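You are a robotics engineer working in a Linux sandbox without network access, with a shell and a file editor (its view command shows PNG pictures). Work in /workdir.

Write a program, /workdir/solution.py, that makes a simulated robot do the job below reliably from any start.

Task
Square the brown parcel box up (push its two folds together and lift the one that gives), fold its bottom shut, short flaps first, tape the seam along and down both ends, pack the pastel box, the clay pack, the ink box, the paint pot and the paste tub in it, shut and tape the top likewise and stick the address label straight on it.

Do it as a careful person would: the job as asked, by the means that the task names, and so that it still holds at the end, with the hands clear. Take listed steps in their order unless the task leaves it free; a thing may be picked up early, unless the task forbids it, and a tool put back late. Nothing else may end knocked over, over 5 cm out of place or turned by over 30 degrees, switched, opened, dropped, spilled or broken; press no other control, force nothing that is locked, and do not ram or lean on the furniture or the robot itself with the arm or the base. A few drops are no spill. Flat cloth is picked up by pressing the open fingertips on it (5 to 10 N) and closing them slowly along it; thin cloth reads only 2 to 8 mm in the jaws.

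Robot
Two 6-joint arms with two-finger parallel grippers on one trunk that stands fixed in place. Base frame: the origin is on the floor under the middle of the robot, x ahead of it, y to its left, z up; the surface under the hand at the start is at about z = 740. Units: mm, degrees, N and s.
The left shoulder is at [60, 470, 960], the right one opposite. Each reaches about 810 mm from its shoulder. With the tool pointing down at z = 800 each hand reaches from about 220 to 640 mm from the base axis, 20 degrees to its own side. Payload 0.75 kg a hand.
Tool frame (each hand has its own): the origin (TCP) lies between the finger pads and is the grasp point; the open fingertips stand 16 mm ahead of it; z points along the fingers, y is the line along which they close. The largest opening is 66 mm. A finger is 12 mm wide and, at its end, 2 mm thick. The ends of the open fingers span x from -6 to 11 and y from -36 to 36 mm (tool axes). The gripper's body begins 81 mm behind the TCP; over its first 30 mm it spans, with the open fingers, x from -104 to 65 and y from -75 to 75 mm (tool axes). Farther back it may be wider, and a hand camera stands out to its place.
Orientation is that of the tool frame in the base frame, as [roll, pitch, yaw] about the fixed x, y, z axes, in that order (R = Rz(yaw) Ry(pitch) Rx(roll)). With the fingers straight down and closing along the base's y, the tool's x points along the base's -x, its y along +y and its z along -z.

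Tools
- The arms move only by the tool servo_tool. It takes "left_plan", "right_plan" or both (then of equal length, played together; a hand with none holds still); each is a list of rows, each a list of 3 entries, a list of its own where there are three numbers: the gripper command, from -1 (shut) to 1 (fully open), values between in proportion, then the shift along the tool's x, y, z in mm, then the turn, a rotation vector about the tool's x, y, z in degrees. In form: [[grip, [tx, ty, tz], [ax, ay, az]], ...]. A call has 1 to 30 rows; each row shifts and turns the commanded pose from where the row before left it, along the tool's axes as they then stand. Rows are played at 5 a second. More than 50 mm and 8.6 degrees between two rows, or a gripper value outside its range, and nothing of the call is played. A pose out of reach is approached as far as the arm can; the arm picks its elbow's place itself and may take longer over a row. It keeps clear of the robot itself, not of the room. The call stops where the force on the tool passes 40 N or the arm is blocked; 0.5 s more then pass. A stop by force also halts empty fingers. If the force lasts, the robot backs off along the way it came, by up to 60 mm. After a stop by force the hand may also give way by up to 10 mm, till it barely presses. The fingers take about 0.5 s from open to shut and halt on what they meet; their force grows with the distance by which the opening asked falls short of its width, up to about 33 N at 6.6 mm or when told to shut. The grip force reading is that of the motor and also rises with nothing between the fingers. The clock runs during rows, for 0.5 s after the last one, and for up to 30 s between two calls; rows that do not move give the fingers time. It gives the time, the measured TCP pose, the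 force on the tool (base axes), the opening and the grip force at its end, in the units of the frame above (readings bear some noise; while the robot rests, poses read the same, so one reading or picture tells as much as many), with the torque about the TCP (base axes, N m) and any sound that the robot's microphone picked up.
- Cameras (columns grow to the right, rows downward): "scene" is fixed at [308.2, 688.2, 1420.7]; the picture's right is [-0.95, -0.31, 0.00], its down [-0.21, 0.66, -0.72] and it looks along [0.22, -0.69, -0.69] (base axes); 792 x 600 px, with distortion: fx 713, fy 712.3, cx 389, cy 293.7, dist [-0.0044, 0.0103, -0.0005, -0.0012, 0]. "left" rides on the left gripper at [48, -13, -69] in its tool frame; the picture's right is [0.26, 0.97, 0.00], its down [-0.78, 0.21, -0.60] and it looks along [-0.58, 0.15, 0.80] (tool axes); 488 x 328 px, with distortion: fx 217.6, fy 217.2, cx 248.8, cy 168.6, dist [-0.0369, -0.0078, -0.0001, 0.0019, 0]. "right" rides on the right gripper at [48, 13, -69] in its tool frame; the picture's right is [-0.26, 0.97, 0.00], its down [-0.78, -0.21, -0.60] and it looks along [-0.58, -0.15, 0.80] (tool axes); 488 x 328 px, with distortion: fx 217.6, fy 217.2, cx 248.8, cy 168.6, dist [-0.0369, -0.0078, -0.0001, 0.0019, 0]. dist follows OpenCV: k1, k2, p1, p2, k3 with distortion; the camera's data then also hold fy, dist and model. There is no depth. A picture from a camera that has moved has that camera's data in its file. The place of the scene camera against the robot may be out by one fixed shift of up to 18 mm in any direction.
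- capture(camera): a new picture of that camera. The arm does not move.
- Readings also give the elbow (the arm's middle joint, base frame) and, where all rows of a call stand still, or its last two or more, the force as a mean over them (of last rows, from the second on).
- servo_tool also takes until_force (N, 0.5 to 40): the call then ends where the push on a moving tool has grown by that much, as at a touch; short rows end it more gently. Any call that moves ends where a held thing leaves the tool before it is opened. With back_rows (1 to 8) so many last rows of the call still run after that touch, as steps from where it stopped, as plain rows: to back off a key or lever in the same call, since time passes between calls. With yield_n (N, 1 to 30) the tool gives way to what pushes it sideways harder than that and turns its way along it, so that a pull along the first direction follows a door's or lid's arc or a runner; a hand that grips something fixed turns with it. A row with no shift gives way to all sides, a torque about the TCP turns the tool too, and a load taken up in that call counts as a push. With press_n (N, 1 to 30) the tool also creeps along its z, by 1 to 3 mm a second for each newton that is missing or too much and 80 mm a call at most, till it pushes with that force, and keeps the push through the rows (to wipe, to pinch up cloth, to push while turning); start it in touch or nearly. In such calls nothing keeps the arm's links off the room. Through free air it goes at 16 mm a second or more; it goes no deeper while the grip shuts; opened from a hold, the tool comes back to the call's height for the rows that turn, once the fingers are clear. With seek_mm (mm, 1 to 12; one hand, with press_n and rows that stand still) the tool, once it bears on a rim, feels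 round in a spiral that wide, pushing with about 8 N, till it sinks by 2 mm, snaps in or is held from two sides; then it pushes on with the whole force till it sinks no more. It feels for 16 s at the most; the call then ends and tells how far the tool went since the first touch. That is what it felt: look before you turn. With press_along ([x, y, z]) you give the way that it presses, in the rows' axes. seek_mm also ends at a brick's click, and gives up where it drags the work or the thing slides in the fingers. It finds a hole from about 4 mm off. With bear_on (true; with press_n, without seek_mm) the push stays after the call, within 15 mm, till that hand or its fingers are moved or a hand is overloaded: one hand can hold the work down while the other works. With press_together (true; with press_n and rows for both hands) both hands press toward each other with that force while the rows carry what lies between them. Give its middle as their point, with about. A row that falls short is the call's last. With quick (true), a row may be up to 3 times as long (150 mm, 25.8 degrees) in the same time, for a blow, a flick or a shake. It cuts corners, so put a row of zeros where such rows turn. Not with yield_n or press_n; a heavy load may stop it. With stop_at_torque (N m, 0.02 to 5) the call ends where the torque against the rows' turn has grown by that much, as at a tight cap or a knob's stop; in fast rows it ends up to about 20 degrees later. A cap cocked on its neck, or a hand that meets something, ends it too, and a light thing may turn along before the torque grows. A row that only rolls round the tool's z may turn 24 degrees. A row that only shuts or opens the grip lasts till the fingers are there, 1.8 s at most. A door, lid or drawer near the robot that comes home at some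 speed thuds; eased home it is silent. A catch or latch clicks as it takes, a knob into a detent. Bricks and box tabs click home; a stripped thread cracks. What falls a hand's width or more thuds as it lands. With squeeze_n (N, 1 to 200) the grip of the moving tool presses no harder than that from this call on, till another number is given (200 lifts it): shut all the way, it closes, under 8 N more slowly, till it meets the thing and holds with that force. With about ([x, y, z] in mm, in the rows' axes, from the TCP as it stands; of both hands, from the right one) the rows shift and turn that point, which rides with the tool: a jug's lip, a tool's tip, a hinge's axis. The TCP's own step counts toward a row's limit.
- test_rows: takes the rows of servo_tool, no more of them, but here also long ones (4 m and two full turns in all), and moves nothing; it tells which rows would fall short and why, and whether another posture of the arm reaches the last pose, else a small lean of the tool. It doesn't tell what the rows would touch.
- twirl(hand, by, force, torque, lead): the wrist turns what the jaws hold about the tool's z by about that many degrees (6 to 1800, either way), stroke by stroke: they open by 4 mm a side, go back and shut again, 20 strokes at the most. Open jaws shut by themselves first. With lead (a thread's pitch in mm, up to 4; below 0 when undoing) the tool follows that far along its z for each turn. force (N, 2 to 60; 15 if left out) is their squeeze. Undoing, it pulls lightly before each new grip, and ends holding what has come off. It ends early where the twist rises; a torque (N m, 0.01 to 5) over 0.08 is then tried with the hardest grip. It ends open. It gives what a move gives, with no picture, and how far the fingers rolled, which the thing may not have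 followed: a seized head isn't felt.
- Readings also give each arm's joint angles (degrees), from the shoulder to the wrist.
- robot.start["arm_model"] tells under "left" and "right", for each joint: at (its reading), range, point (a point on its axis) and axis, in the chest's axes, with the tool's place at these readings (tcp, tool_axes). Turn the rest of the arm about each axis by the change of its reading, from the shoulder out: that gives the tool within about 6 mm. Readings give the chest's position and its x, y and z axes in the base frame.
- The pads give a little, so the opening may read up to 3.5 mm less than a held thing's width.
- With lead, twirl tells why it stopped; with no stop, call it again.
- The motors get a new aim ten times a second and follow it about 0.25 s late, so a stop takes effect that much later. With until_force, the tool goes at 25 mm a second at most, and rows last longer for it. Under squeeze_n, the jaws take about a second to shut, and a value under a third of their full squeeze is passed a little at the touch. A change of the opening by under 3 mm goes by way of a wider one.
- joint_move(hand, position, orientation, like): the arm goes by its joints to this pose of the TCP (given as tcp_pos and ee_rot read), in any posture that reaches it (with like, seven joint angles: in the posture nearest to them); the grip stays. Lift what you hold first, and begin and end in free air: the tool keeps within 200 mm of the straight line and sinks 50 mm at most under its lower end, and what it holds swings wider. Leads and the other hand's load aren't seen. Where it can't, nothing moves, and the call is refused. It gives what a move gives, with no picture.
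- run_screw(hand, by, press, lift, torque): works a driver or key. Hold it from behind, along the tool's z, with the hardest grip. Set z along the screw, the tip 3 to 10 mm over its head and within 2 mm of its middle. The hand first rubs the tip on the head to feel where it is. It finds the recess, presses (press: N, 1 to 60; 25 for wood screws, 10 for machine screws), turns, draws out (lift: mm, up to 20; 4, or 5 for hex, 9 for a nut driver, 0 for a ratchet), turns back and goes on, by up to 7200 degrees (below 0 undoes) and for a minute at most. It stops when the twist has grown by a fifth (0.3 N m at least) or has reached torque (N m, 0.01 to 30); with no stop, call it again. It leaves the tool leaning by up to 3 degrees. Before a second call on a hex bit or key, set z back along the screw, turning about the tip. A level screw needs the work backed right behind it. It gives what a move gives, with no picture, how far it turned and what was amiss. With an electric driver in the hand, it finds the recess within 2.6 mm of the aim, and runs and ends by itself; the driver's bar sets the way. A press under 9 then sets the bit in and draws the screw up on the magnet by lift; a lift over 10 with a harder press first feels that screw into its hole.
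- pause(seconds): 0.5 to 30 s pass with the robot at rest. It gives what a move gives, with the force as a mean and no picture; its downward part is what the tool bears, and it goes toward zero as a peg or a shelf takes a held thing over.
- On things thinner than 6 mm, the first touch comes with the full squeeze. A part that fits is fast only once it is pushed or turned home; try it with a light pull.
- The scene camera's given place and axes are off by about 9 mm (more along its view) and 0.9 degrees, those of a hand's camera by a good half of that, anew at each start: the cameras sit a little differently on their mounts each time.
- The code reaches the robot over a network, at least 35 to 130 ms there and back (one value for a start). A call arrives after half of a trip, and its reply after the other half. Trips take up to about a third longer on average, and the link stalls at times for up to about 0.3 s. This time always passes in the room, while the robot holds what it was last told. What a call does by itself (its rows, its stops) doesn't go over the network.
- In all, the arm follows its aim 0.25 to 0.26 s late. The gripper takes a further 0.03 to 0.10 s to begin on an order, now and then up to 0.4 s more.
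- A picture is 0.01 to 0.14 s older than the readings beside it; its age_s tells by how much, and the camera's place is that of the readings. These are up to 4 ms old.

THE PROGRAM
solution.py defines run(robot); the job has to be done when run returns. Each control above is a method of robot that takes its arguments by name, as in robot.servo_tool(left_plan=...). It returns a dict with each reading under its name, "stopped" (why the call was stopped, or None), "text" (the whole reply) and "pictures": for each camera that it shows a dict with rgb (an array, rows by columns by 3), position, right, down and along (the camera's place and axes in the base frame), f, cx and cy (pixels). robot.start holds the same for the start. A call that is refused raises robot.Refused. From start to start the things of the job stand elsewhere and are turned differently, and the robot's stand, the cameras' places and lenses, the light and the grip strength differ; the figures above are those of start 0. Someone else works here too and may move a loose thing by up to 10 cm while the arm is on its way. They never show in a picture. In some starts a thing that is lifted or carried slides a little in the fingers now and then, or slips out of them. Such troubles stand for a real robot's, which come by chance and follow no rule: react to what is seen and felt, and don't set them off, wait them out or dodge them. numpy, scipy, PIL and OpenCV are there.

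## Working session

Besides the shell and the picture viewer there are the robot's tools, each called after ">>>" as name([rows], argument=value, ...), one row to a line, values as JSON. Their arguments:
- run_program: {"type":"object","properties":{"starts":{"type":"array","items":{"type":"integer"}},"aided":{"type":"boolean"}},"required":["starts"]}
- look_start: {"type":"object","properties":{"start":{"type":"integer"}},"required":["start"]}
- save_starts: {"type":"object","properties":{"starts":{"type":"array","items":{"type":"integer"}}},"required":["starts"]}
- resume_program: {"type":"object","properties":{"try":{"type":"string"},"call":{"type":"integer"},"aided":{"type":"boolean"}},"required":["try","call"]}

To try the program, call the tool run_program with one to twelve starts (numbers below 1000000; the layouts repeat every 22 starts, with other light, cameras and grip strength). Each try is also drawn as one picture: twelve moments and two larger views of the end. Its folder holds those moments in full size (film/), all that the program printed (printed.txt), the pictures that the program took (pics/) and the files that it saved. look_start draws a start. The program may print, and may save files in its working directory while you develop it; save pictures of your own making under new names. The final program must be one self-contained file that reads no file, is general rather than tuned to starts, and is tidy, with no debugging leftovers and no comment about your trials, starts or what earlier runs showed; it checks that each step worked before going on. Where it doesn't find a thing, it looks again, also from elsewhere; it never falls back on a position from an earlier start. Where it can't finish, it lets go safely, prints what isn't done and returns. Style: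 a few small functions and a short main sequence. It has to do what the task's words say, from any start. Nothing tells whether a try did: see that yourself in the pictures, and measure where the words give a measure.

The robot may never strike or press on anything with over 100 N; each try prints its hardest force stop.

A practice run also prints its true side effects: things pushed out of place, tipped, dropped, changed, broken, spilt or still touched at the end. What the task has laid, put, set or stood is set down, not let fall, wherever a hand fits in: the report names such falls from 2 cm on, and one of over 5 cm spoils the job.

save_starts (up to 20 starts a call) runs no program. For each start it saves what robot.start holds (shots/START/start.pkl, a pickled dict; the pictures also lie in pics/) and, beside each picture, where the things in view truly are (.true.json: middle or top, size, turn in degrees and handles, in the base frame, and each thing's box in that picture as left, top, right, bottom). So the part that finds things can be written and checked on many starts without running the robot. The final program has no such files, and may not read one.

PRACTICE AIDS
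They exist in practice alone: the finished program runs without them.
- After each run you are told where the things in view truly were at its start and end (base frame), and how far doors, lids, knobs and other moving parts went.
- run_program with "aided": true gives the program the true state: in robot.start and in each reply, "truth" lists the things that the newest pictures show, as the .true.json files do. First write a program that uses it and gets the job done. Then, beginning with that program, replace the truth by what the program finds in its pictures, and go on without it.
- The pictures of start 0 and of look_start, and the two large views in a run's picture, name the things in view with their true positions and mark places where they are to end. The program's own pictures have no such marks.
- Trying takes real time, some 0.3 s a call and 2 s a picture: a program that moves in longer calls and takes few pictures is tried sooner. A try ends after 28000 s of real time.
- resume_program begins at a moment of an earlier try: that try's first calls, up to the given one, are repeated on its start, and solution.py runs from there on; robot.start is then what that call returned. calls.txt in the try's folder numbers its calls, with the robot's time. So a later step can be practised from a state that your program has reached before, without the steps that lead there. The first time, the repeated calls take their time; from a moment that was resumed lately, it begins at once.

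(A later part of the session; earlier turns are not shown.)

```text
truly, parts that move: brown parcel box left bottom flap turns from 90 (shut) to 0 (open) degrees: 0 at the start, 0 to 121.4 on the way, 90 at the end; brown parcel box front bottom flap turns from 90 (shut) to 0 (open) degrees: 0 at the start, -4.8 to 90.3 on the way, 90.3 at the end; brown parcel box left wall turns from 90 (shut) to 0 (open) degrees: 2 at the start, 2 to 124 on the way, 87.6 at the end; brown parcel box left top flap turns from 90 (shut) to 0 (open) degrees: 0 at the start, 0 to 0 on the way, 0 at the end; brown parcel box back bottom flap turns from 90 (shut) to 0 (open) degrees: 0 at the start, -10.9 to 90.3 on the way, 90.3 at the end; brown parcel box front top flap turns from 90 (shut) to 0 (open) degrees: 0 at the start, -1.5 to 3.3 on the way, 1.4 at the end; brown parcel box back wall turns from 90 (shut) to 0 (open) degrees: 178 at the start, 56 to 178 on the way, 92.4 at the end; brown parcel box back top flap turns from 90 (shut) to 0 (open) degrees: 0 at the start, -1.9 to 2 on the way, -0.9 at the end
Letting go to look again: the tape did not sound like one piece.
Letting go to look again: the tape did not sound like one piece.
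Letting go to look again: the tape did not sound like one piece.
EXC tape_bottom Trouble('the tape does not stick from end to end')

start 54: the program ran to its end; ended at 863 s after 467 calls; force stops 3, the hardest at 40 N; side effects: pc gun is still touched; picture: runs/091_start54/film.png
truly, at the start (base frame, mm): brown parcel box middle [430.0, -58.0, 742.0], turned -95.0 degrees; pastel box middle [539.0, 251.0, 757.0], turned -106.0 degrees; brown parcel box inside top [390.0, -55.0, 823.0], turned -95.0 degrees; clay pack middle [475.0, 317.0, 760.0], turned -106.0 degrees; ink box middle [399.0, 345.0, 773.0], turned -106.0 degrees; paint pot middle [445.0, 216.0, 769.0], turned -16.0 degrees; paste tub middle [373.0, 253.0, 764.0], turned -16.0 degrees; address label middle [679.0, -230.0, 815.0], turned -90.0 degrees; goods tray middle [462.0, 274.0, 745.0], turned -106.0 degrees; brown parcel box front bottom flap middle [344.0, -51.0, 742.0], turned to 0.0 degrees (shut 90.0, open 0.0); brown parcel box left bottom flap middle [350.0, -21.0, 748.0], turned to 0.0 degrees (shut 90.0, open 0.0); brown parcel box back bottom flap middle [330.0, -210.0, 751.0], turned to 0.0 degrees (shut 90.0, open 0.0); brown parcel box left wall middle [432.0, -28.0, 748.0], turned to 2.0 degrees (shut 90.0, open 0.0); brown parcel box back wall middle [416.0, -217.0, 751.0], turned to 178.0 degrees (shut 90.0, open 0.0); brown parcel box left top flap middle [514.0, -35.0, 748.0], turned to 0.0 degrees (shut 90.0, open 0.0); brown parcel box front top flap middle [516.0, -65.0, 742.0], turned to 0.0 degrees (shut 90.0, open 0.0)
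truly, at the end (base frame, mm): brown parcel box middle [453.0, 49.0, 787.0], turned -30.0 degrees; clay pack middle [475.0, -24.0, 761.0], turned -166.0 degrees; address label middle [679.0, -230.0, 815.0], turned -90.0 degrees; red tape gun middle [234.0, 88.0, 878.0], turned -40.0 degrees; brown parcel box front top flap middle [433.0, 14.0, 833.0], turned to 90.3 degrees (shut 90.0, open 0.0); brown parcel box left wall middle [316.0, 34.0, 787.0], turned to 89.2 degrees (shut 90.0, open 0.0); brown parcel box left top flap middle [351.0, 14.0, 829.0], turned to 90.0 degrees (shut 90.0, open 0.0); brown parcel box back top flap middle [393.0, -58.0, 833.0], turned to 90.0 degrees (shut 90.0, open 0.0); brown parcel box right top flap middle [474.0, -58.0, 829.0], turned to 90.0 degrees (shut 90.0, open 0.0); brown parcel box back wall middle [372.0, -94.0, 787.0], turned to 90.8 degrees (shut 90.0, open 0.0); brown parcel box right wall middle [509.0, -79.0, 787.0], turned to 89.2 degrees (shut 90.0, open 0.0); goods tray middle [462.0, 274.0, 745.0], turned -106.0 degrees
truly, parts that move: brown parcel box front bottom flap turns from 90 (shut) to 0 (open) degrees: 0 at the start, -4.3 to 90.3 on the way, 90 at the end; brown parcel box left bottom flap turns from 90 (shut) to 0 (open) degrees: 0 at the start, 0 to 119.6 on the way, 89.7 at the end; brown parcel box back bottom flap turns from 90 (shut) to 0 (open) degrees: 0 at the start, -11.1 to 90.3 on the way, 90 at the end; brown parcel box left wall turns from 90 (shut) to 0 (open) degrees: 2 at the start, 2 to 123.2 on the way, 89.2 at the end; brown parcel box back wall turns from 90 (shut) to 0 (open) degrees: 178 at the start, 56.8 to 178 on the way, 90.8 at the end; brown parcel box left top flap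 turns from 90 (shut) to 0 (open) degrees: 0 at the start, -0.9 to 112.2 on the way, 90 at the end; brown parcel box front top flap turns from 90 (shut) to 0 (open) degrees: 0 at the start, -2.1 to 90.3 on the way, 90.3 at the end; brown parcel box back top flap turns from 90 (shut) to 0 (open) degrees: 0 at the start, -7.7 to 90.3 on the way, 90 at the end
Letting go to look again: stopped in row 3 (right hand): the force on the tool passed its limit at 40 N (the readings are from after the stop); the commanded pose is now the measured one.
EXC tape_top Trouble('stopped in row 5 (right hand): the force on the tool passed its limit at 40 N (the readings are from after the

start 56: the program ran to its end; ended at 1172 s after 635 calls; force stops 1, the hardest at 40 N; side effects: none; picture: runs/091_start56/film.png
truly, at the start (base frame, mm): brown parcel box middle [500.0, -75.0, 742.0], turned -86.0 degrees; pastel box middle [510.0, 388.0, 757.0], turned 9.0 degrees; brown parcel box inside top [460.0, -77.0, 823.0], turned -86.0 degrees; clay pack middle [477.0, 302.0, 760.0], turned 9.0 degrees; ink box middle [484.0, 222.0, 773.0], turned 9.0 degrees; paint pot middle [581.0, 318.0, 769.0], turned 99.0 degrees; paste tub middle [578.0, 236.0, 764.0], turned 99.0 degrees; address label middle [682.0, -255.0, 815.0], turned -83.0 degrees; goods tray middle [522.0, 309.0, 745.0], turned 9.0 degrees; brown parcel box left bottom flap middle [416.0, -50.0, 748.0], turned to 0.0 degrees (shut 90.0, open 0.0); brown parcel box front bottom flap middle [414.0, -81.0, 742.0], turned to 0.0 degrees (shut 90.0, open 0.0); brown parcel box left wall middle [498.0, -45.0, 748.0], turned to 2.0 degrees (shut 90.0, open 0.0); brown parcel box back bottom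 flap middle [425.0, -240.0, 751.0], turned to 0.0 degrees (shut 90.0, open 0.0); brown parcel box left top flap middle [580.0, -39.0, 748.0], turned to 0.0 degrees (shut 90.0, open 0.0); brown parcel box right bottom flap middle [431.0, -270.0, 745.0], turned to -0.0 degrees (shut 90.0, open 0.0); brown parcel box front top flap middle [586.0, -68.0, 742.0], turned to 0.0 degrees (shut 90.0, open 0.0)
truly, at the end (base frame, mm): brown parcel box middle [403.0, 117.0, 787.0], turned -5.0 degrees; address label middle [406.0, -5.0, 835.0], turned -95.0 degrees; brown parcel box front top flap middle [400.0, 76.0, 833.0], turned to 90.2 degrees (shut 90.0, open 0.0); red tape gun middle [489.0, -421.0, 769.0], turned -4.0 degrees; brown parcel box left top flap middle [326.0, 41.0, 829.0], turned to 89.9 degrees (shut 90.0, open 0.0); goods tray middle [522.0, 309.0, 745.0], turned 9.0 degrees; brown parcel box left wall middle [286.0, 45.0, 787.0], turned to 89.4 degrees (shut 90.0, open 0.0); brown parcel box back wall middle [391.0, -46.0, 787.0], turned to 90.6 degrees (shut 90.0, open 0.0); brown parcel box back top flap middle [395.0, -6.0, 833.0], turned to 90.0 degrees (shut 90.0, open 0.0); brown parcel box right top flap middle [468.0, 29.0, 829.0], turned to 89.9 degrees (shut 90.0, open 0.0); brown parcel box right wall middle [509.0, 26.0, 787.0], turned to 89.4 degrees (shut 90.0, open 0.0)
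truly, parts that move: brown parcel box left bottom flap turns from 90 (shut) to 0 (open) degrees: 0 at the start, 0 to 122.1 on the way, 89.7 at the end; brown parcel box front bottom flap turns from 90 (shut) to 0 (open) degrees: 0 at the start, -4.4 to 90.3 on the way, 90 at the end; brown parcel box left wall turns from 90 (shut) to 0 (open) degrees: 2 at the start, 2 to 123.4 on the way, 89.4 at the end; brown parcel box back bottom flap turns from 90 (shut) to 0 (open) degrees: 0 at the start, -10.3 to 90.3 on the way, 90 at the end; brown parcel box left top flap turns from 90 (shut) to 0 (open) degrees: 0 at the start, -0.7 to 112.6 on the way, 89.9 at the end; brown parcel box right bottom flap turns from 90 (shut) to 0 (open) degrees: -0 at the start, -1.5 to 114.3 on the way, 89.7 at the end; brown parcel box front top flap turns from 90 (shut) to 0 (open) degrees: 0 at the start, -2.5 to 90.3 on the way, 90.2 at the end; brown parcel box back wall turns from 90 (shut) to 0 (open) degrees: 178 at the start, 56.6 to 178 on the way, 90.6 at the end
Letting go to look again: the pastel box is no longer where it was.
Letting go to look again: stopped in row 4 (right hand): the force on the tool passed its limit at 40 N (the readings are from after the stop); the commanded pose is now the measured one.
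DONE 2076s

start 58: the program ran to its end; ended at 1117 s after 604 calls; force stops 0; side effects: none; picture: runs/091_start58/film.png
truly, at the start (base frame, mm): brown parcel box middle [465.0, 25.0, 742.0], turned -90.0 degrees; pastel box middle [519.0, 267.0, 757.0], turned 114.0 degrees; brown parcel box inside top [425.0, 25.0, 823.0], turned -90.0 degrees; clay pack middle [610.0, 259.0, 760.0], turned 114.0 degrees; ink box middle [685.0, 287.0, 773.0], turned 114.0 degrees; paint pot middle [568.0, 355.0, 769.0], turned -156.0 degrees; paste tub middle [647.0, 374.0, 764.0], turned -156.0 degrees; address label middle [679.0, -130.0, 815.0], turned -90.0 degrees; brown parcel box back bottom flap middle [379.0, -135.0, 751.0], turned to 0.0 degrees (shut 90.0, open 0.0); brown parcel box front bottom flap middle [379.0, 25.0, 742.0], turned to 0.0 degrees (shut 90.0, open 0.0); brown parcel box left bottom flap middle [383.0, 55.0, 748.0], turned to 0.0 degrees (shut 90.0, open 0.0); brown parcel box back wall middle [465.0, -135.0, 751.0], turned to 178.0 degrees (shut 90.0, open 0.0); brown parcel box left wall middle [465.0, 55.0, 748.0], turned to 2.0 degrees (shut 90.0, open 0.0); brown parcel box back top flap middle [551.0, -135.0, 751.0], turned to 0.0 degrees (shut 90.0, open 0.0); brown parcel box front top flap middle [551.0, 25.0, 742.0], turned to 0.0 degrees (shut 90.0, open 0.0); brown parcel box left top flap middle [547.0, 55.0, 748.0], turned to 0.0 degrees (shut 90.0, open 0.0)
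truly, at the end (base frame, mm): brown parcel box middle [449.0, 44.0, 787.0], turned -34.0 degrees; address label middle [679.0, -130.0, 815.0], turned -90.0 degrees; brown parcel box right top flap middle [464.0, -64.0, 829.0], turned to 90.0 degrees (shut 90.0, open 0.0); brown parcel box right wall middle [497.0, -87.0, 787.0], turned to 89.5 degrees (shut 90.0, open 0.0); brown parcel box left top flap middle [345.0, 15.0, 829.0], turned to 90.0 degrees (shut 90.0, open 0.0); brown parcel box left wall middle [311.0, 37.0, 787.0], turned to 89.5 degrees (shut 90.0, open 0.0); brown parcel box back top flap middle [382.0, -60.0, 833.0], turned to 90.0 degrees (shut 90.0, open 0.0); brown parcel box front top flap middle [427.0, 10.0, 833.0], turned to 90.3 degrees (shut 90.0, open 0.0); red tape gun middle [499.0, -325.0, 769.0], turned -1.0 degrees; brown parcel box back wall middle [360.0, -94.0, 787.0], turned to 90.5 degrees (shut 90.0, open 0.0); label feeder middle [705.0, -130.0, 777.0], turned -90.0 degrees; goods tray middle [592.0, 300.0, 745.0], turned 114.0 degrees; teal t-shirt middle [674.0, -570.0, 775.0]
truly, parts that move: brown parcel box back bottom flap turns from 90 (shut) to 0 (open) degrees: 0 at the start, -9.2 to 90.3 on the way, 90 at the end; brown parcel box front bottom flap turns from 90 (shut) to 0 (open) degrees: 0 at the start, -4.6 to 90.3 on the way, 90 at the end; brown parcel box left bottom flap turns from 90 (shut) to 0 (open) degrees: 0 at the start, 0 to 120.4 on the way, 89.7 at the end; brown parcel box back wall turns from 90 (shut) to 0 (open) degrees: 178 at the start, 56.3 to 178 on the way, 90.5 at the end; brown parcel box left wall turns from 90 (shut) to 0 (open) degrees: 2 at the start, 2 to 123.7 on the way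, 89.5 at the end; brown parcel box back top flap turns from 90 (shut) to 0 (open) degrees: 0 at the start, -7.8 to 90.3 on the way, 90 at the end; brown parcel box front top flap turns from 90 (shut) to 0 (open) degrees: 0 at the start, -2.3 to 90.3 on the way, 90.3 at the end; brown parcel box left top flap turns from 90 (shut) to 0 (open) degrees: 0 at the start, -0.9 to 112 on the way, 90 at the end
Letting go to look again: the tape did not sound like one piece.
Letting go to look again: the tape did not sound like one piece.
EXC tape_top Trouble('the tape does not stick from end to end')

start 59: the program ran to its end; ended at 1049 s after 546 calls; force stops 0; side effects: none; picture: runs/091_start59/film.png
truly, at the start (base frame, mm): brown parcel box middle [493.0, -125.0, 742.0], turned -102.0 degrees; pastel box middle [418.0, 248.0, 757.0], turned 154.0 degrees; brown parcel box inside top [454.0, -117.0, 823.0], turned -102.0 degrees; clay pack middle [493.0, 301.0, 760.0], turned 154.0 degrees; ink box middle [532.0, 371.0, 773.0], turned 154.0 degrees; paint pot middle [398.0, 347.0, 769.0], turned -116.0 degrees; paste tub middle [446.0, 412.0, 764.0], turned -116.0 degrees; address label middle [684.0, -272.0, 815.0], turned -108.0 degrees; brown parcel box left bottom flap middle [419.0, -78.0, 748.0], turned to 0.0 degrees (shut 90.0, open 0.0); brown parcel box front bottom flap middle [409.0, -107.0, 742.0], turned to 0.0 degrees (shut 90.0, open 0.0); brown parcel box back bottom flap middle [375.0, -263.0, 751.0], turned to 0.0 degrees (shut 90.0, open 0.0); goods tray middle [452.0, 321.0, 745.0], turned 154.0 degrees; brown parcel box left wall middle [500.0, -96.0, 748.0], turned to 2.0 degrees (shut 90.0, open 0.0);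 brown parcel box right bottom flap middle [372.0, -293.0, 745.0], turned to -0.0 degrees (shut 90.0, open 0.0); brown parcel box back wall middle [459.0, -281.0, 751.0], turned to 178.0 degrees (shut 90.0, open 0.0); brown parcel box right wall middle [452.0, -311.0, 745.0], turned to 2.0 degrees (shut 90.0, open 0.0)
truly, at the end (base frame, mm): brown parcel box middle [399.0, 119.0, 787.0], turned -6.0 degrees; address label middle [397.0, -4.0, 835.0], turned -96.0 degrees; goods tray middle [452.0, 321.0, 745.0], turned 155.0 degrees; brown parcel box front top flap middle [395.0, 79.0, 833.0], turned to 90.2 degrees (shut 90.0, open 0.0); brown parcel box left top flap middle [321.0, 46.0, 829.0], turned to 89.9 degrees (shut 90.0, open 0.0); red tape gun middle [485.0, -486.0, 769.0], turned -15.0 degrees; brown parcel box left wall middle [281.0, 49.0, 787.0], turned to 89.0 degrees (shut 90.0, open 0.0); brown parcel box back wall middle [385.0, -44.0, 787.0], turned to 91.0 degrees (shut 90.0, open 0.0); brown parcel box right top flap middle [463.0, 30.0, 829.0], turned to 89.9 degrees (shut 90.0, open 0.0); brown parcel box back top flap middle [389.0, -3.0, 833.0], turned to 90.1 degrees (shut 90.0, open 0.0); brown parcel box right wall middle [503.0, 26.0, 787.0], turned to 89.0 degrees (shut 90.0, open 0.0); brown parcel box back bottom flap middle [389.0, -3.0, 742.0], turned to 90.0 degrees (shut 90.0, open 0.0)
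truly, parts that move: brown parcel box left bottom flap turns from 90 (shut) to 0 (open) degrees: 0 at the start, 0 to 122.2 on the way, 89.7 at the end; brown parcel box front bottom flap turns from 90 (shut) to 0 (open) degrees: 0 at the start, -4.3 to 90.3 on the way, 90 at the end; brown parcel box back bottom flap turns from 90 (shut) to 0 (open) degrees: 0 at the start, -10 to 90.3 on the way, 90 at the end; brown parcel box left wall turns from 90 (shut) to 0 (open) degrees: 2 at the start, 2 to 123.1 on the way, 89 at the end; brown parcel box right bottom flap turns from 90 (shut) to 0 (open) degrees: -0 at the start, -1.4 to 113.9 on the way, 89.7 at the end; brown parcel box back wall turns from 90 (shut) to 0 (open) degrees: 178 at the start, 56.9 to 178 on the way, 91 at the end; brown parcel box right wall turns from 90 (shut) to 0 (open) degrees: 2 at the start, 2 to 123.1 on the way, 89 at the end; brown parcel box back top flap turns from 90 (shut) to 0 (open) degrees: 0 at the start, -11.4 to 90.3 on the way, 90.1 at the end
DONE 1929s

start 61: the program ran to its end; ended at 621 s after 318 calls; force stops 2, the hardest at 40 N; side effects: pc carton back bottom is still touched; pc carton front bottom is still touched; picture: runs/091_start61/film.png
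truly, at the start (base frame, mm): brown parcel box middle [421.0, -75.0, 742.0], turned -108.0 degrees; pastel box middle [516.0, 298.0, 757.0], turned -80.0 degrees; brown parcel box inside top [384.0, -63.0, 823.0], turned -108.0 degrees; clay pack middle [429.0, 328.0, 760.0], turned -80.0 degrees; ink box middle [349.0, 320.0, 773.0], turned -80.0 degrees; paint pot middle [447.0, 225.0, 769.0], turned 10.0 degrees; paste tub middle [366.0, 226.0, 764.0], turned 10.0 degrees; address label middle [623.0, -315.0, 815.0], turned -120.0 degrees; brown parcel box back bottom flap middle [290.0, -201.0, 751.0], turned to 0.0 degrees (shut 90.0, open 0.0); brown parcel box front bottom flap middle [339.0, -48.0, 742.0], turned to 0.0 degrees (shut 90.0, open 0.0); brown parcel box left bottom flap middle [352.0, -21.0, 748.0], turned to 0.0 degrees (shut 90.0, open 0.0); brown parcel box back wall middle [372.0, -227.0, 751.0], turned to 178.0 degrees (shut 90.0, open 0.0); goods tray middle [437.0, 284.0, 745.0], turned -80.0 degrees; brown parcel box left wall middle [431.0, -46.0, 748.0], turned to 2.0 degrees (shut 90.0, open 0.0); brown parcel box right bottom flap middle [284.0, -230.0, 745.0], turned to -0.0 degrees (shut 90.0, open 0.0); brown parcel box right wall middle [363.0, -256.0, 745.0], turned to 2.0 degrees (shut 90.0, open 0.0)
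truly, at the end (base frame, mm): brown parcel box middle [490.0, -5.0, 866.0], turned 142.0 degrees; pastel box middle [516.0, 298.0, 757.0], turned -80.0 degrees; brown parcel box inside top [440.0, -70.0, 906.0], turned 142.0 degrees; clay pack middle [429.0, 328.0, 760.0], turned -80.0 degrees; ink box middle [349.0, 320.0, 773.0], turned -80.0 degrees; paint pot middle [447.0, 225.0, 769.0], turned 10.0 degrees; paste tub middle [366.0, 226.0, 764.0], turned 10.0 degrees; address label middle [623.0, -315.0, 815.0], turned -120.0 degrees; brown parcel box right bottom flap middle [382.0, -26.0, 908.0], turned to 90.0 degrees (shut 90.0, open 0.0); brown parcel box back bottom flap middle [412.0, -100.0, 912.0], turned to 90.3 degrees (shut 90.0, open 0.0); brown parcel box front bottom flap middle [465.0, -37.0, 912.0], turned to 90.3 degrees (shut 90.0, open 0.0); brown parcel box right wall middle [350.0, -1.0, 866.0], turned to 88.6 degrees (shut 90.0, open 0.0); brown parcel box back wall middle [387.0, -133.0, 866.0], turned to 91.4 degrees (shut 90.0, open 0.0); brown parcel box left bottom flap middle [495.0, -112.0, 908.0], turned to 90.0 degrees (shut 90.0, open 0.0); brown parcel box right top flap middle [351.0, -1.0, 784.0], turned to 1.4 degrees (shut 90.0, open 0.0); brown parcel box left wall middle [527.0, -138.0, 866.0], turned to 88.6 degrees (shut 90.0, open 0.0)
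truly, parts that move: brown parcel box back bottom flap turns from 90 (shut) to 0 (open) degrees: 0 at the start, -10 to 90.3 on the way, 90.3 at the end; brown parcel box front bottom flap turns from 90 (shut) to 0 (open) degrees: 0 at the start, -4.2 to 90.3 on the way, 90.3 at the end; brown parcel box left bottom flap turns from 90 (shut) to 0 (open) degrees: 0 at the start, 0 to 124 on the way, 90 at the end; brown parcel box back wall turns from 90 (shut) to 0 (open) degrees: 178 at the start, 55.9 to 178 on the way, 91.4 at the end; brown parcel box left wall turns from 90 (shut) to 0 (open) degrees: 2 at the start, 2 to 124.1 on the way, 88.6 at the end; brown parcel box right bottom flap turns from 90 (shut) to 0 (open) degrees: -0 at the start, -0.7 to 112.6 on the way, 90 at the end; brown parcel box right wall turns from 90 (shut) to 0 (open) degrees: 2 at the start, 2 to 124.1 on the way, 88.6 at the end; brown parcel box right top flap turns from 90 (shut) to 0 (open) degrees: -0 at the start, -0 to 1.5 on the way, 1.4 at the end
Letting go to look again: stopped in row 3 (right hand): the force on the tool passed its limit at 40 N (the readings are from after the stop); the commanded pose is now the measured one.
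Letting go to look again: I cannot find the tape gun.
Letting go to look again: I cannot find the tape gun.
Letting go to look again: I cannot find the tape gun.
Letting go to look again: I cannot find the tape gun.
EXC tape_bottom Trouble('I cannot get hold of the tape gun')

start 64: the program ran to its end; ended at 656 s after 339 calls; force stops 0; side effects: none; picture: runs/091_start64/film.png
truly, at the start (base frame, mm): brown parcel box middle [456.0, 25.0, 742.0], turned -101.0 degrees; pastel box middle [408.0, 384.0, 757.0], turned 18.0 degrees; brown parcel box inside top [418.0, 33.0, 823.0], turned -101.0 degrees; clay pack middle [389.0, 294.0, 760.0], turned 18.0 degrees; ink box middle [409.0, 216.0, 773.0], turned 18.0 degrees; paint pot middle [490.0, 325.0, 769.0], turned 108.0 degrees; paste tub middle [499.0, 245.0, 764.0], turned 108.0 degrees; address label middle [687.0, -177.0, 815.0], turned -62.0 degrees; brown parcel box back bottom flap middle [341.0, -115.0, 751.0], turned to 0.0 degrees (shut 90.0, open 0.0); brown parcel box front bottom flap middle [372.0, 42.0, 742.0], turned to 0.0 degrees (shut 90.0, open 0.0); brown parcel box left bottom flap middle [381.0, 70.0, 748.0], turned to 0.0 degrees (shut 90.0, open 0.0); brown parcel box back wall middle [426.0, -132.0, 751.0], turned to 178.0 degrees (shut 90.0, open 0.0); brown parcel box right bottom flap middle [339.0, -146.0, 745.0], turned to -0.0 degrees (shut 90.0, open 0.0); brown parcel box left wall middle [462.0, 55.0, 748.0], turned to 2.0 degrees (shut 90.0, open 0.0); brown parcel box back top flap middle [510.0, -149.0, 751.0], turned to 0.0 degrees (shut 90.0, open 0.0); brown parcel box front top flap middle [541.0, 8.0, 742.0], turned to 0.0 degrees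 (shut 90.0, open 0.0)
truly, at the end (base frame, mm): brown parcel box middle [469.0, 23.0, 866.0], turned 139.0 degrees; pastel box middle [408.0, 384.0, 757.0], turned 18.0 degrees; brown parcel box inside top [415.0, -38.0, 906.0], turned 139.0 degrees; clay pack middle [389.0, 294.0, 760.0], turned 18.0 degrees; ink box middle [409.0, 216.0, 773.0], turned 17.0 degrees; paint pot middle [490.0, 325.0, 769.0], turned 108.0 degrees; paste tub middle [499.0, 245.0, 764.0], turned 108.0 degrees; address label middle [687.0, -177.0, 815.0], turned -62.0 degrees; brown parcel box left bottom flap middle [468.0, -84.0, 908.0], turned to 90.0 degrees (shut 90.0, open 0.0); brown parcel box left wall middle [498.0, -112.0, 866.0], turned to 89.4 degrees (shut 90.0, open 0.0); brown parcel box right wall middle [330.0, 36.0, 866.0], turned to 89.4 degrees (shut 90.0, open 0.0); brown parcel box right bottom flap middle [361.0, 9.0, 908.0], turned to 90.0 degrees (shut 90.0, open 0.0); brown parcel box back bottom flap middle [386.0, -68.0, 912.0], turned to 90.0 degrees (shut 90.0, open 0.0); brown parcel box front bottom flap middle [442.0, -7.0, 912.0], turned to 90.3 degrees (shut 90.0, open 0.0); brown parcel box left top flap middle [498.0, -112.0, 784.0], turned to 0.0 degrees (shut 90.0, open 0.0); brown parcel box right top flap middle [330.0, 36.0, 784.0], turned to 0.1 degrees (shut 90.0, open 0.0)
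truly, parts that move: brown parcel box back bottom flap turns from 90 (shut) to 0 (open) degrees: 0 at the start, -11.8 to 90.3 on the way, 90 at the end; brown parcel box front bottom flap turns from 90 (shut) to 0 (open) degrees: 0 at the start, -4.5 to 90.3 on the way, 90.3 at the end; brown parcel box left bottom flap turns from 90 (shut) to 0 (open) degrees: 0 at the start, 0 to 121.6 on the way, 90 at the end; brown parcel box back wall turns from 90 (shut) to 0 (open) degrees: 178 at the start, 57.7 to 178 on the way, 90.6 at the end; brown parcel box right bottom flap turns from 90 (shut) to 0 (open) degrees: -0 at the start, -1.5 to 113.9 on the way, 90 at the end; brown parcel box left wall turns from 90 (shut) to 0 (open) degrees: 2 at the start, 2 to 122.3 on the way, 89.4 at the end; brown parcel box back top flap turns from 90 (shut) to 0 (open) degrees: 0 at the start, -3.2 to 2.3 on the way, -0.7 at the end; brown parcel box front top flap turns from 90 (shut) to 0 (open) degrees: 0 at the start, -1.9 to 2.3 on the way, 1.8 at the end
EXC tape_bottom Trouble('the tape does not stick from end to end')
```

```bash
cd /workdir; ls; wc -l src/*.py; cat stub.py; cat dev.py
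```

```text
__pycache__
cal.pkl
cam.py
common.py
d.sh
dev.py
dry.py
e.py
err.pkl
fitf.py
fitk.py
kin.py
last.sh
lay.py
layouts.pkl
lg.sh
lib0.py
lib1.py
ls.sh
mont.py
o1.txt
o2.txt
opt.py
p.py
pics
pk.py
rep.py
rp.py
runs
shots
sl.sh
solution.py
src
srch.py
st.py
start0
stub.py
t.py
t1.py
t10.py
t2.py
t3.py
t4.py
t5.py
t6.py
t7.py
t8.py
t9.py
tab.py
v
vd.py
vis0.py
  370 src/a_base.py
  288 src/b_vision.py
   84 src/c_models.py
  136 src/d_look.py
  170 src/e_box.py
  310 src/f_tape.py
  214 src/g_pack.py
  108 src/h_label.py
   18 src/z_main.py
 1698 total
import sys;sys.path.insert(0,'/workdir')
import dev
run=dev.make(limit=2100)
"""Development harness: logging against the truth, collision warnings, snapshots, watchdog."""
import sys,glob,pickle,signal,time,re,copy,os,traceback,builtins,warnings,types
warnings.simplefilter('ignore')
import numpy as np,cv2
cv2.setNumThreads(1)
import ctypes
if not os.environ.get('NOMALLOC'): _c=ctypes.CDLL('libc.so.6');_c.mallopt(-3,1<<25);_c.mallopt(-1,1<<27)
np.set_printoptions(precision=1,suppress=True,linewidth=220)
SRC=''.join(open(f).read() for f in sorted(glob.glob('/workdir/src/*.py')))
import linecache
linecache.cache['build']=(len(SRC),None,SRC.splitlines(True),'build')
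B=types.ModuleType('build');sys.modules['build']=B;exec(compile(SRC,'build','exec'),B.__dict__)
vec,Z=B.vec,B.Z
LOG=[None]
def log(*a):
    s=re.sub(r'\[ +','[',re.sub(r'  +',' ',' '.join(map(str,a)))).replace(',','')
    if LOG[0]: LOG[0].write(s+'\n');LOG[0].flush()
    elif 'WARN' in s or 'EXC' in s: builtins.print(s)
def I(v): return np.round(v).astype(int)
def where():
    f=sys._getframe(2);o=[]
    while f:
        if f.f_code.co_filename=='build' and 'self' not in f.f_code.co_varnames and not f.f_code.co_name.startswith('<'): o.append(f'{f.f_code.co_name}:{f.f_lineno-f.f_code.co_firstlineno}')
        f=f.f_back
    return o[0] if o else '?'
def balls(h,p,R,g):
    q=B.inverse(h,p,R);el,w=B.links(h,q)[:2];o=16.5*(g+1);s=B.SIDE[h]
    A=[(0,k*(o+d),z,r) for k in(-1,1) for d,z,r in((1,10,6),(3,-4,9),(6,-20,14),(9,-42,22))]
    A+=[(0,y,-85,21) for y in(-60,-30,0,30,60)]+[(48,13*s,-69,16),(-10,0,-115,28),(-50,0,-118,22),(-82,0,-115,29),(0,0,-150,32),(0,0,-200,32)]
    A=np.array(A,float);P=np.c_[p+A[:,:3]@R.T,A[:,3]]
    return np.r_[P,[[*(w+(el-w)*t),30] for t in np.arange(.12,1.01,.11)]],q
def gap(A,C): return (np.linalg.norm(A[:,None,:3]-C[None,:,:3],axis=2)-A[:,None,3]-C[None,:,3]).min()
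class Proxy:
    def __init__(s,robot,n=0): s.r,s.n,s.T,s.new,s.start,s.pic,s.k=robot,n,{},{},robot.start,None,0;s.Refused=robot.Refused;s.note(robot.start)
    def note(s,r):
        s.new={t['name'].replace('brown parcel ',''):t for t in r.get('truth',[])};s.T.update(s.new)
        for l in r.get('text','').split('\n'):
            if 'heard' in l or 'short by' in l: log(f'  #{s.n}',l)
    def __getattr__(s,k):
        def call(**kw):
            r=getattr(s.r,k)(**kw);s.n+=1;s.note(r)
            if k=='capture': s.pic=r['pictures'][kw['camera']]
            return r
        return call
    def state(s):
        T=s.new;o=''
        if 'box' in T: b=T['box'];o+=f' | box{I(b["centre"])} y{b["yaw"]:.0f} t{b["tilt"]}'
        for k,t in sorted(T.items()):
            if k.startswith('box ') and 'now' in t and k!='box back wall' and abs(t['now'])>2.5 and not(k=='box right wall' and 'box left wall' in T): o+=' '+''.join(w[0] for w in k.split()[1:3])+f'{t["now"]:.0f}'
        return o
class Dry:
    class Refused(Exception): pass
    def __init__(s,n): s.start={k:v for k,v in pickle.load(open(f'/workdir/shots/{n}/start.pkl','rb')).items()};s.bot=None;s.rows=0
    def reply(s):
        r=dict(s.start,stopped=None,text='')
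        for h,a in s.bot.arm.items():
            r[h+'_tcp_pos']=list(a.aim.p);r[h+'_ee_rot']=list(B.Rotation.from_matrix(a.aim.R).as_euler('xyz',degrees=True));r[h+'_width']=max(3,33*(a.aim.grip+1))
        return r
    def servo_tool(s,squeeze_n=0,**k): s.rows+=max(map(len,k.values()))+2.5;return s.reply()
    def pause(s,**k): return s.reply()
    def capture(s,camera): return s.start
OBST={'h':None}
play0=B.Arms.play
def play(self,points,*more):
    w=where();worst={};now={h:self.aim(h) for h in B.HANDS};last={};free=sys._getframe(2).f_code.co_name=='go'
    for k in range(len(next(iter(points.values())))):
        now.update({h:p[k] for h,p in points.items()});A={h:balls(h,t.p,B.within_reach(h,t.p,t.R),t.grip) for h,t in now.items()};c={'arms':gap(A['left'][0],A['right'][0])-12}
        for h in points:
            P,q=A[h];m=np.minimum(q-B.LOWEST,B.HIGHEST-q);c[f'{h} J{m.argmin()+1}']=m.min()-2;c[h+' table']=(P[8:,2]-P[8:,3]).min()-743;c[h+' reach']=594-B.stretch(h,now[h].p,now[h].R)
            if h in last: c[h+' fast']=22-np.abs(q-last[h]).max()
            last[h]=q;N=P[P[:,0]-P[:,3]<175]
            if len(N): c[h+' stand']=(N[:,2]-N[:,3]).min()-840
            if free and OBST['h'] and self.box is not None:
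                c[h+' box']=(np.linalg.norm(np.maximum(np.abs(self.box.local(P[:,:3]))-(114,84,OBST['h']),0),axis=1)-P[:,3]).min()-10
        for key,v in c.items():
            if v<worst.get(key,(0,))[0]: worst[key]=(v,k)
    if worst: log(f'  WARN {w}',{k:(round(float(v[0])),v[1]) for k,v in worst.items()})
    try: play0(self,points,*more)
    except B.Trouble:
        log('  TEXT',[(k,v) for k,v in self.reply.items() if 'angles' in k]);raise
    finally:
        o=f'#{self.robot.n} {w} t{self.reply["clock"]:.0f}'
        for h in points: o+=f' {h[0]}:{I(self.fingertip(h))} e{I(self.pose(h)[0]-self.aim(h).p)} F{I(self.reply[h+"_contact_force"])} w{self.width(h):.0f}'
        g=self.robot.new.get('red tape gun');ro=getattr(self,'roller',None)
        if g and ro is not None and self.arm['right'].weight: o=re.sub(r' r:.*? w',' w',o)+f' RO{I(ro.at())} ld{I(ro.lead)} gun{I(self.box.local(vec(*g["centre"]))-ro.top*Z)} foot{g["foot_top_z"][0]-740-ro.top:.0f} t{g["tilt"]}';log(o)
        else: log(o+self.robot.state())
    for hook in HOOKS: hook(self,w)
HOOKS=[]
B.Arms.play=play
def over(v,model,x,col=(0,255,0),im=None):
    im=v.rgb.copy() if im is None else im;G=model.groups(*x[:-6]);W=B.outline(v,G,x[-6:])
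    if len(W):
        for a,b in np.clip(v.pixels(W@v.local(np.vstack(G),x[-6:])),-2000,2000): cv2.line(im,tuple((a*16).astype(int)),tuple(((a*3+b*2)*3.2).astype(int)),col,1,cv2.LINE_AA,4)
    return im
def name_of(m): return next((k for k,v in vars(B).items() if v is m),None) or next((g.name.replace(" ","_") for g in B.GOODS if g.model is m),m.colour or 'model')
def truth_of(name,T):
    try:
        if name in('FLAT_BOX','LYING_BOX'): b=T['box'];return vec(*b['centre'][:2],b['yaw']+90,*([wall(T)]*(name!='FLAT_BOX')))
        if name=='GUN': b=T['red tape gun'];return vec(*b['centre'][:2],b['yaw'])
        if name in('LABEL','STUCK_LABEL'): b=T['address label'];return vec(*b['centre'][:2],b['yaw']+90)
        for g in B.GOODS:
            if g.name.replace(" ","_")==name: return vec(*T[g.name]['centre'][:2],T[g.name]['yaw'])
        b=T['box'];yaw=(b['yaw']+128)%180-128;a=wall(T);S=B.Rz(yaw);k=1 if (vec(*b['centre'])-vec(*T['box inside']['top']))@S[:,1]>0 else -1
        c=vec(*b['centre'])-k*S@vec(81.7*B.cos(a),81.7*B.sin(a),0);return vec(*c[:2],yaw,a)
    except Exception as e: return None
def wall(T): return T['box left wall']['now'] if 'box left wall' in T else T['box right wall']['now'] if 'box right wall' in T else 180-T['box back wall']['now']
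snap0,fit0=B.Eyes.snap,B.Eyes.fit
def snap(self,camera,cover=True):
    v=snap0(self,camera,cover);r=self.arms.robot;v.n=r.n;v.T={**r.T};v.fresh=dict(r.new)
    if LOG[0]:
        pic=dict(r.pic);pic['rgb']=cv2.imencode('.jpg',np.asarray(pic['rgb'])[:,:,::-1],[cv2.IMWRITE_JPEG_QUALITY,97,cv2.IMWRITE_JPEG_SAMPLING_FACTOR,cv2.IMWRITE_JPEG_SAMPLING_FACTOR_444])[1]
        pickle.dump(dict(cam=camera,pic=pic,r={k:x for k,x in self.arms.reply.items() if k!='pictures'},T=v.T,state=self.state,cov=self.cov,where=where(),box=self.arms.box),open(f'ov/{r.n:03d}.pkl','wb'))
    return v
def fit(self,view,model,guesses=None,doubt=None,least=12):
    t0=time.time();self.last=None;x=fit0(self,view,model,guesses,doubt,least);m=self.last;name=name_of(model);t=truth_of(name,view.T)
    if m is None: log(f'  fit {name} #{view.n} no guess');return x
    k=len(m.x)-6;e=None if t is None or not k else B.wrap(m.x[:k][:len(t)]-t[:k])
    log(f'  fit {name} #{view.n} {view.camera} {"ok" if x is not None else "NO"} q{m.quality:.2f} n{m.seen} s{m.score:.0f} x{m.x[:k]} err{e} {time.time()-t0:.1f}s')
    cv2.imwrite(f'ov/{view.n:03d}_{name}.jpg',over(view,model,m.x,(0,255,0) if x is not None else(255,0,255))[:,:,::-1]);return x
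B.print=lambda *a:(log('  PRINT',*a),builtins.print(*a))
B.Worker.note=lambda s,*a:log('  NOTE',*a)
R0=B.Roller.__init__
def R1(s,bot,*a): R0(s,bot,*a);bot.roller=s
B.Roller.__init__=R1
def make(upto=None,resume=None,limit=1800,extra=None,only=None):
    def run(robot):
        def alarm(*a): raise SystemError('watchdog')
        signal.signal(signal.SIGALRM,alarm);signal.alarm(limit);t0=time.time()
        dry=isinstance(robot,Dry)
        if not dry: LOG[0]=open('log.txt','w');os.makedirs('ov',exist_ok=True);B.Eyes.snap,B.Eyes.fit=snap,fit
        proxy=Proxy(robot);names=[s.__name__ for s in B.STEPS];first=0
        if resume and not dry:
            proxy.n,proxy.T,state=pickle.load(open(f'/workdir/runs/{resume[0]}/{resume[1]}.pkl','rb'));bot=B.Worker(proxy);eyes=state.pop('eyes');bot.__dict__.update(state);bot.eyes.state,bot.eyes.cov=eyes;first=names.index(resume[1]) if resume[1] in names else 0;[setattr(a,'sag',getattr(a,'sag',np.zeros(6))) for a in bot.arm.values()]
        else: bot=B.Worker(proxy)
        if dry: robot.bot=bot
        step=None
        try:
            for step in only or B.STEPS[first:names.index(upto)+1 if upto else None]:
                log(f'== {step.__name__} #{proxy.n} real {time.time()-t0:.0f}')
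                OBST['h']=HEIGHTS.get(step.__name__)
                if not dry: pickle.dump((proxy.n,proxy.T,{**{k:v for k,v in vars(bot).items() if k not in('robot','eyes','reply','roller','views')},'reply':{k:v for k,v in bot.reply.items() if k!='pictures'},'eyes':(bot.eyes.state,bot.eyes.cov)}),open(f'{step.__name__}.pkl','wb'))
                step(bot)
            if extra: extra(bot)
            builtins.print('DONE',f'{time.time()-t0:.0f}s');log('== done',bot.eyes.state[:12],bot.eyes.state[15:27])
        except Exception as e:
            tb=[f'{x.name}:{x.lineno}' for x in traceback.extract_tb(e.__traceback__)[1:]]
            log('EXC',repr(e)[:200],tb);dry or builtins.print('EXC',step and step.__name__,repr(e)[:120])
            if not dry and not isinstance(e,SystemError): proxy.capture(camera='scene')
        signal.alarm(0)
    return run
HEIGHTS={'square_up':252,'fold_bottom':252,'tape_bottom':176,'turn_over':176,'pack':172,'to_shutting':172,'fold_top':172,'tape_top':95,'label':95}
```

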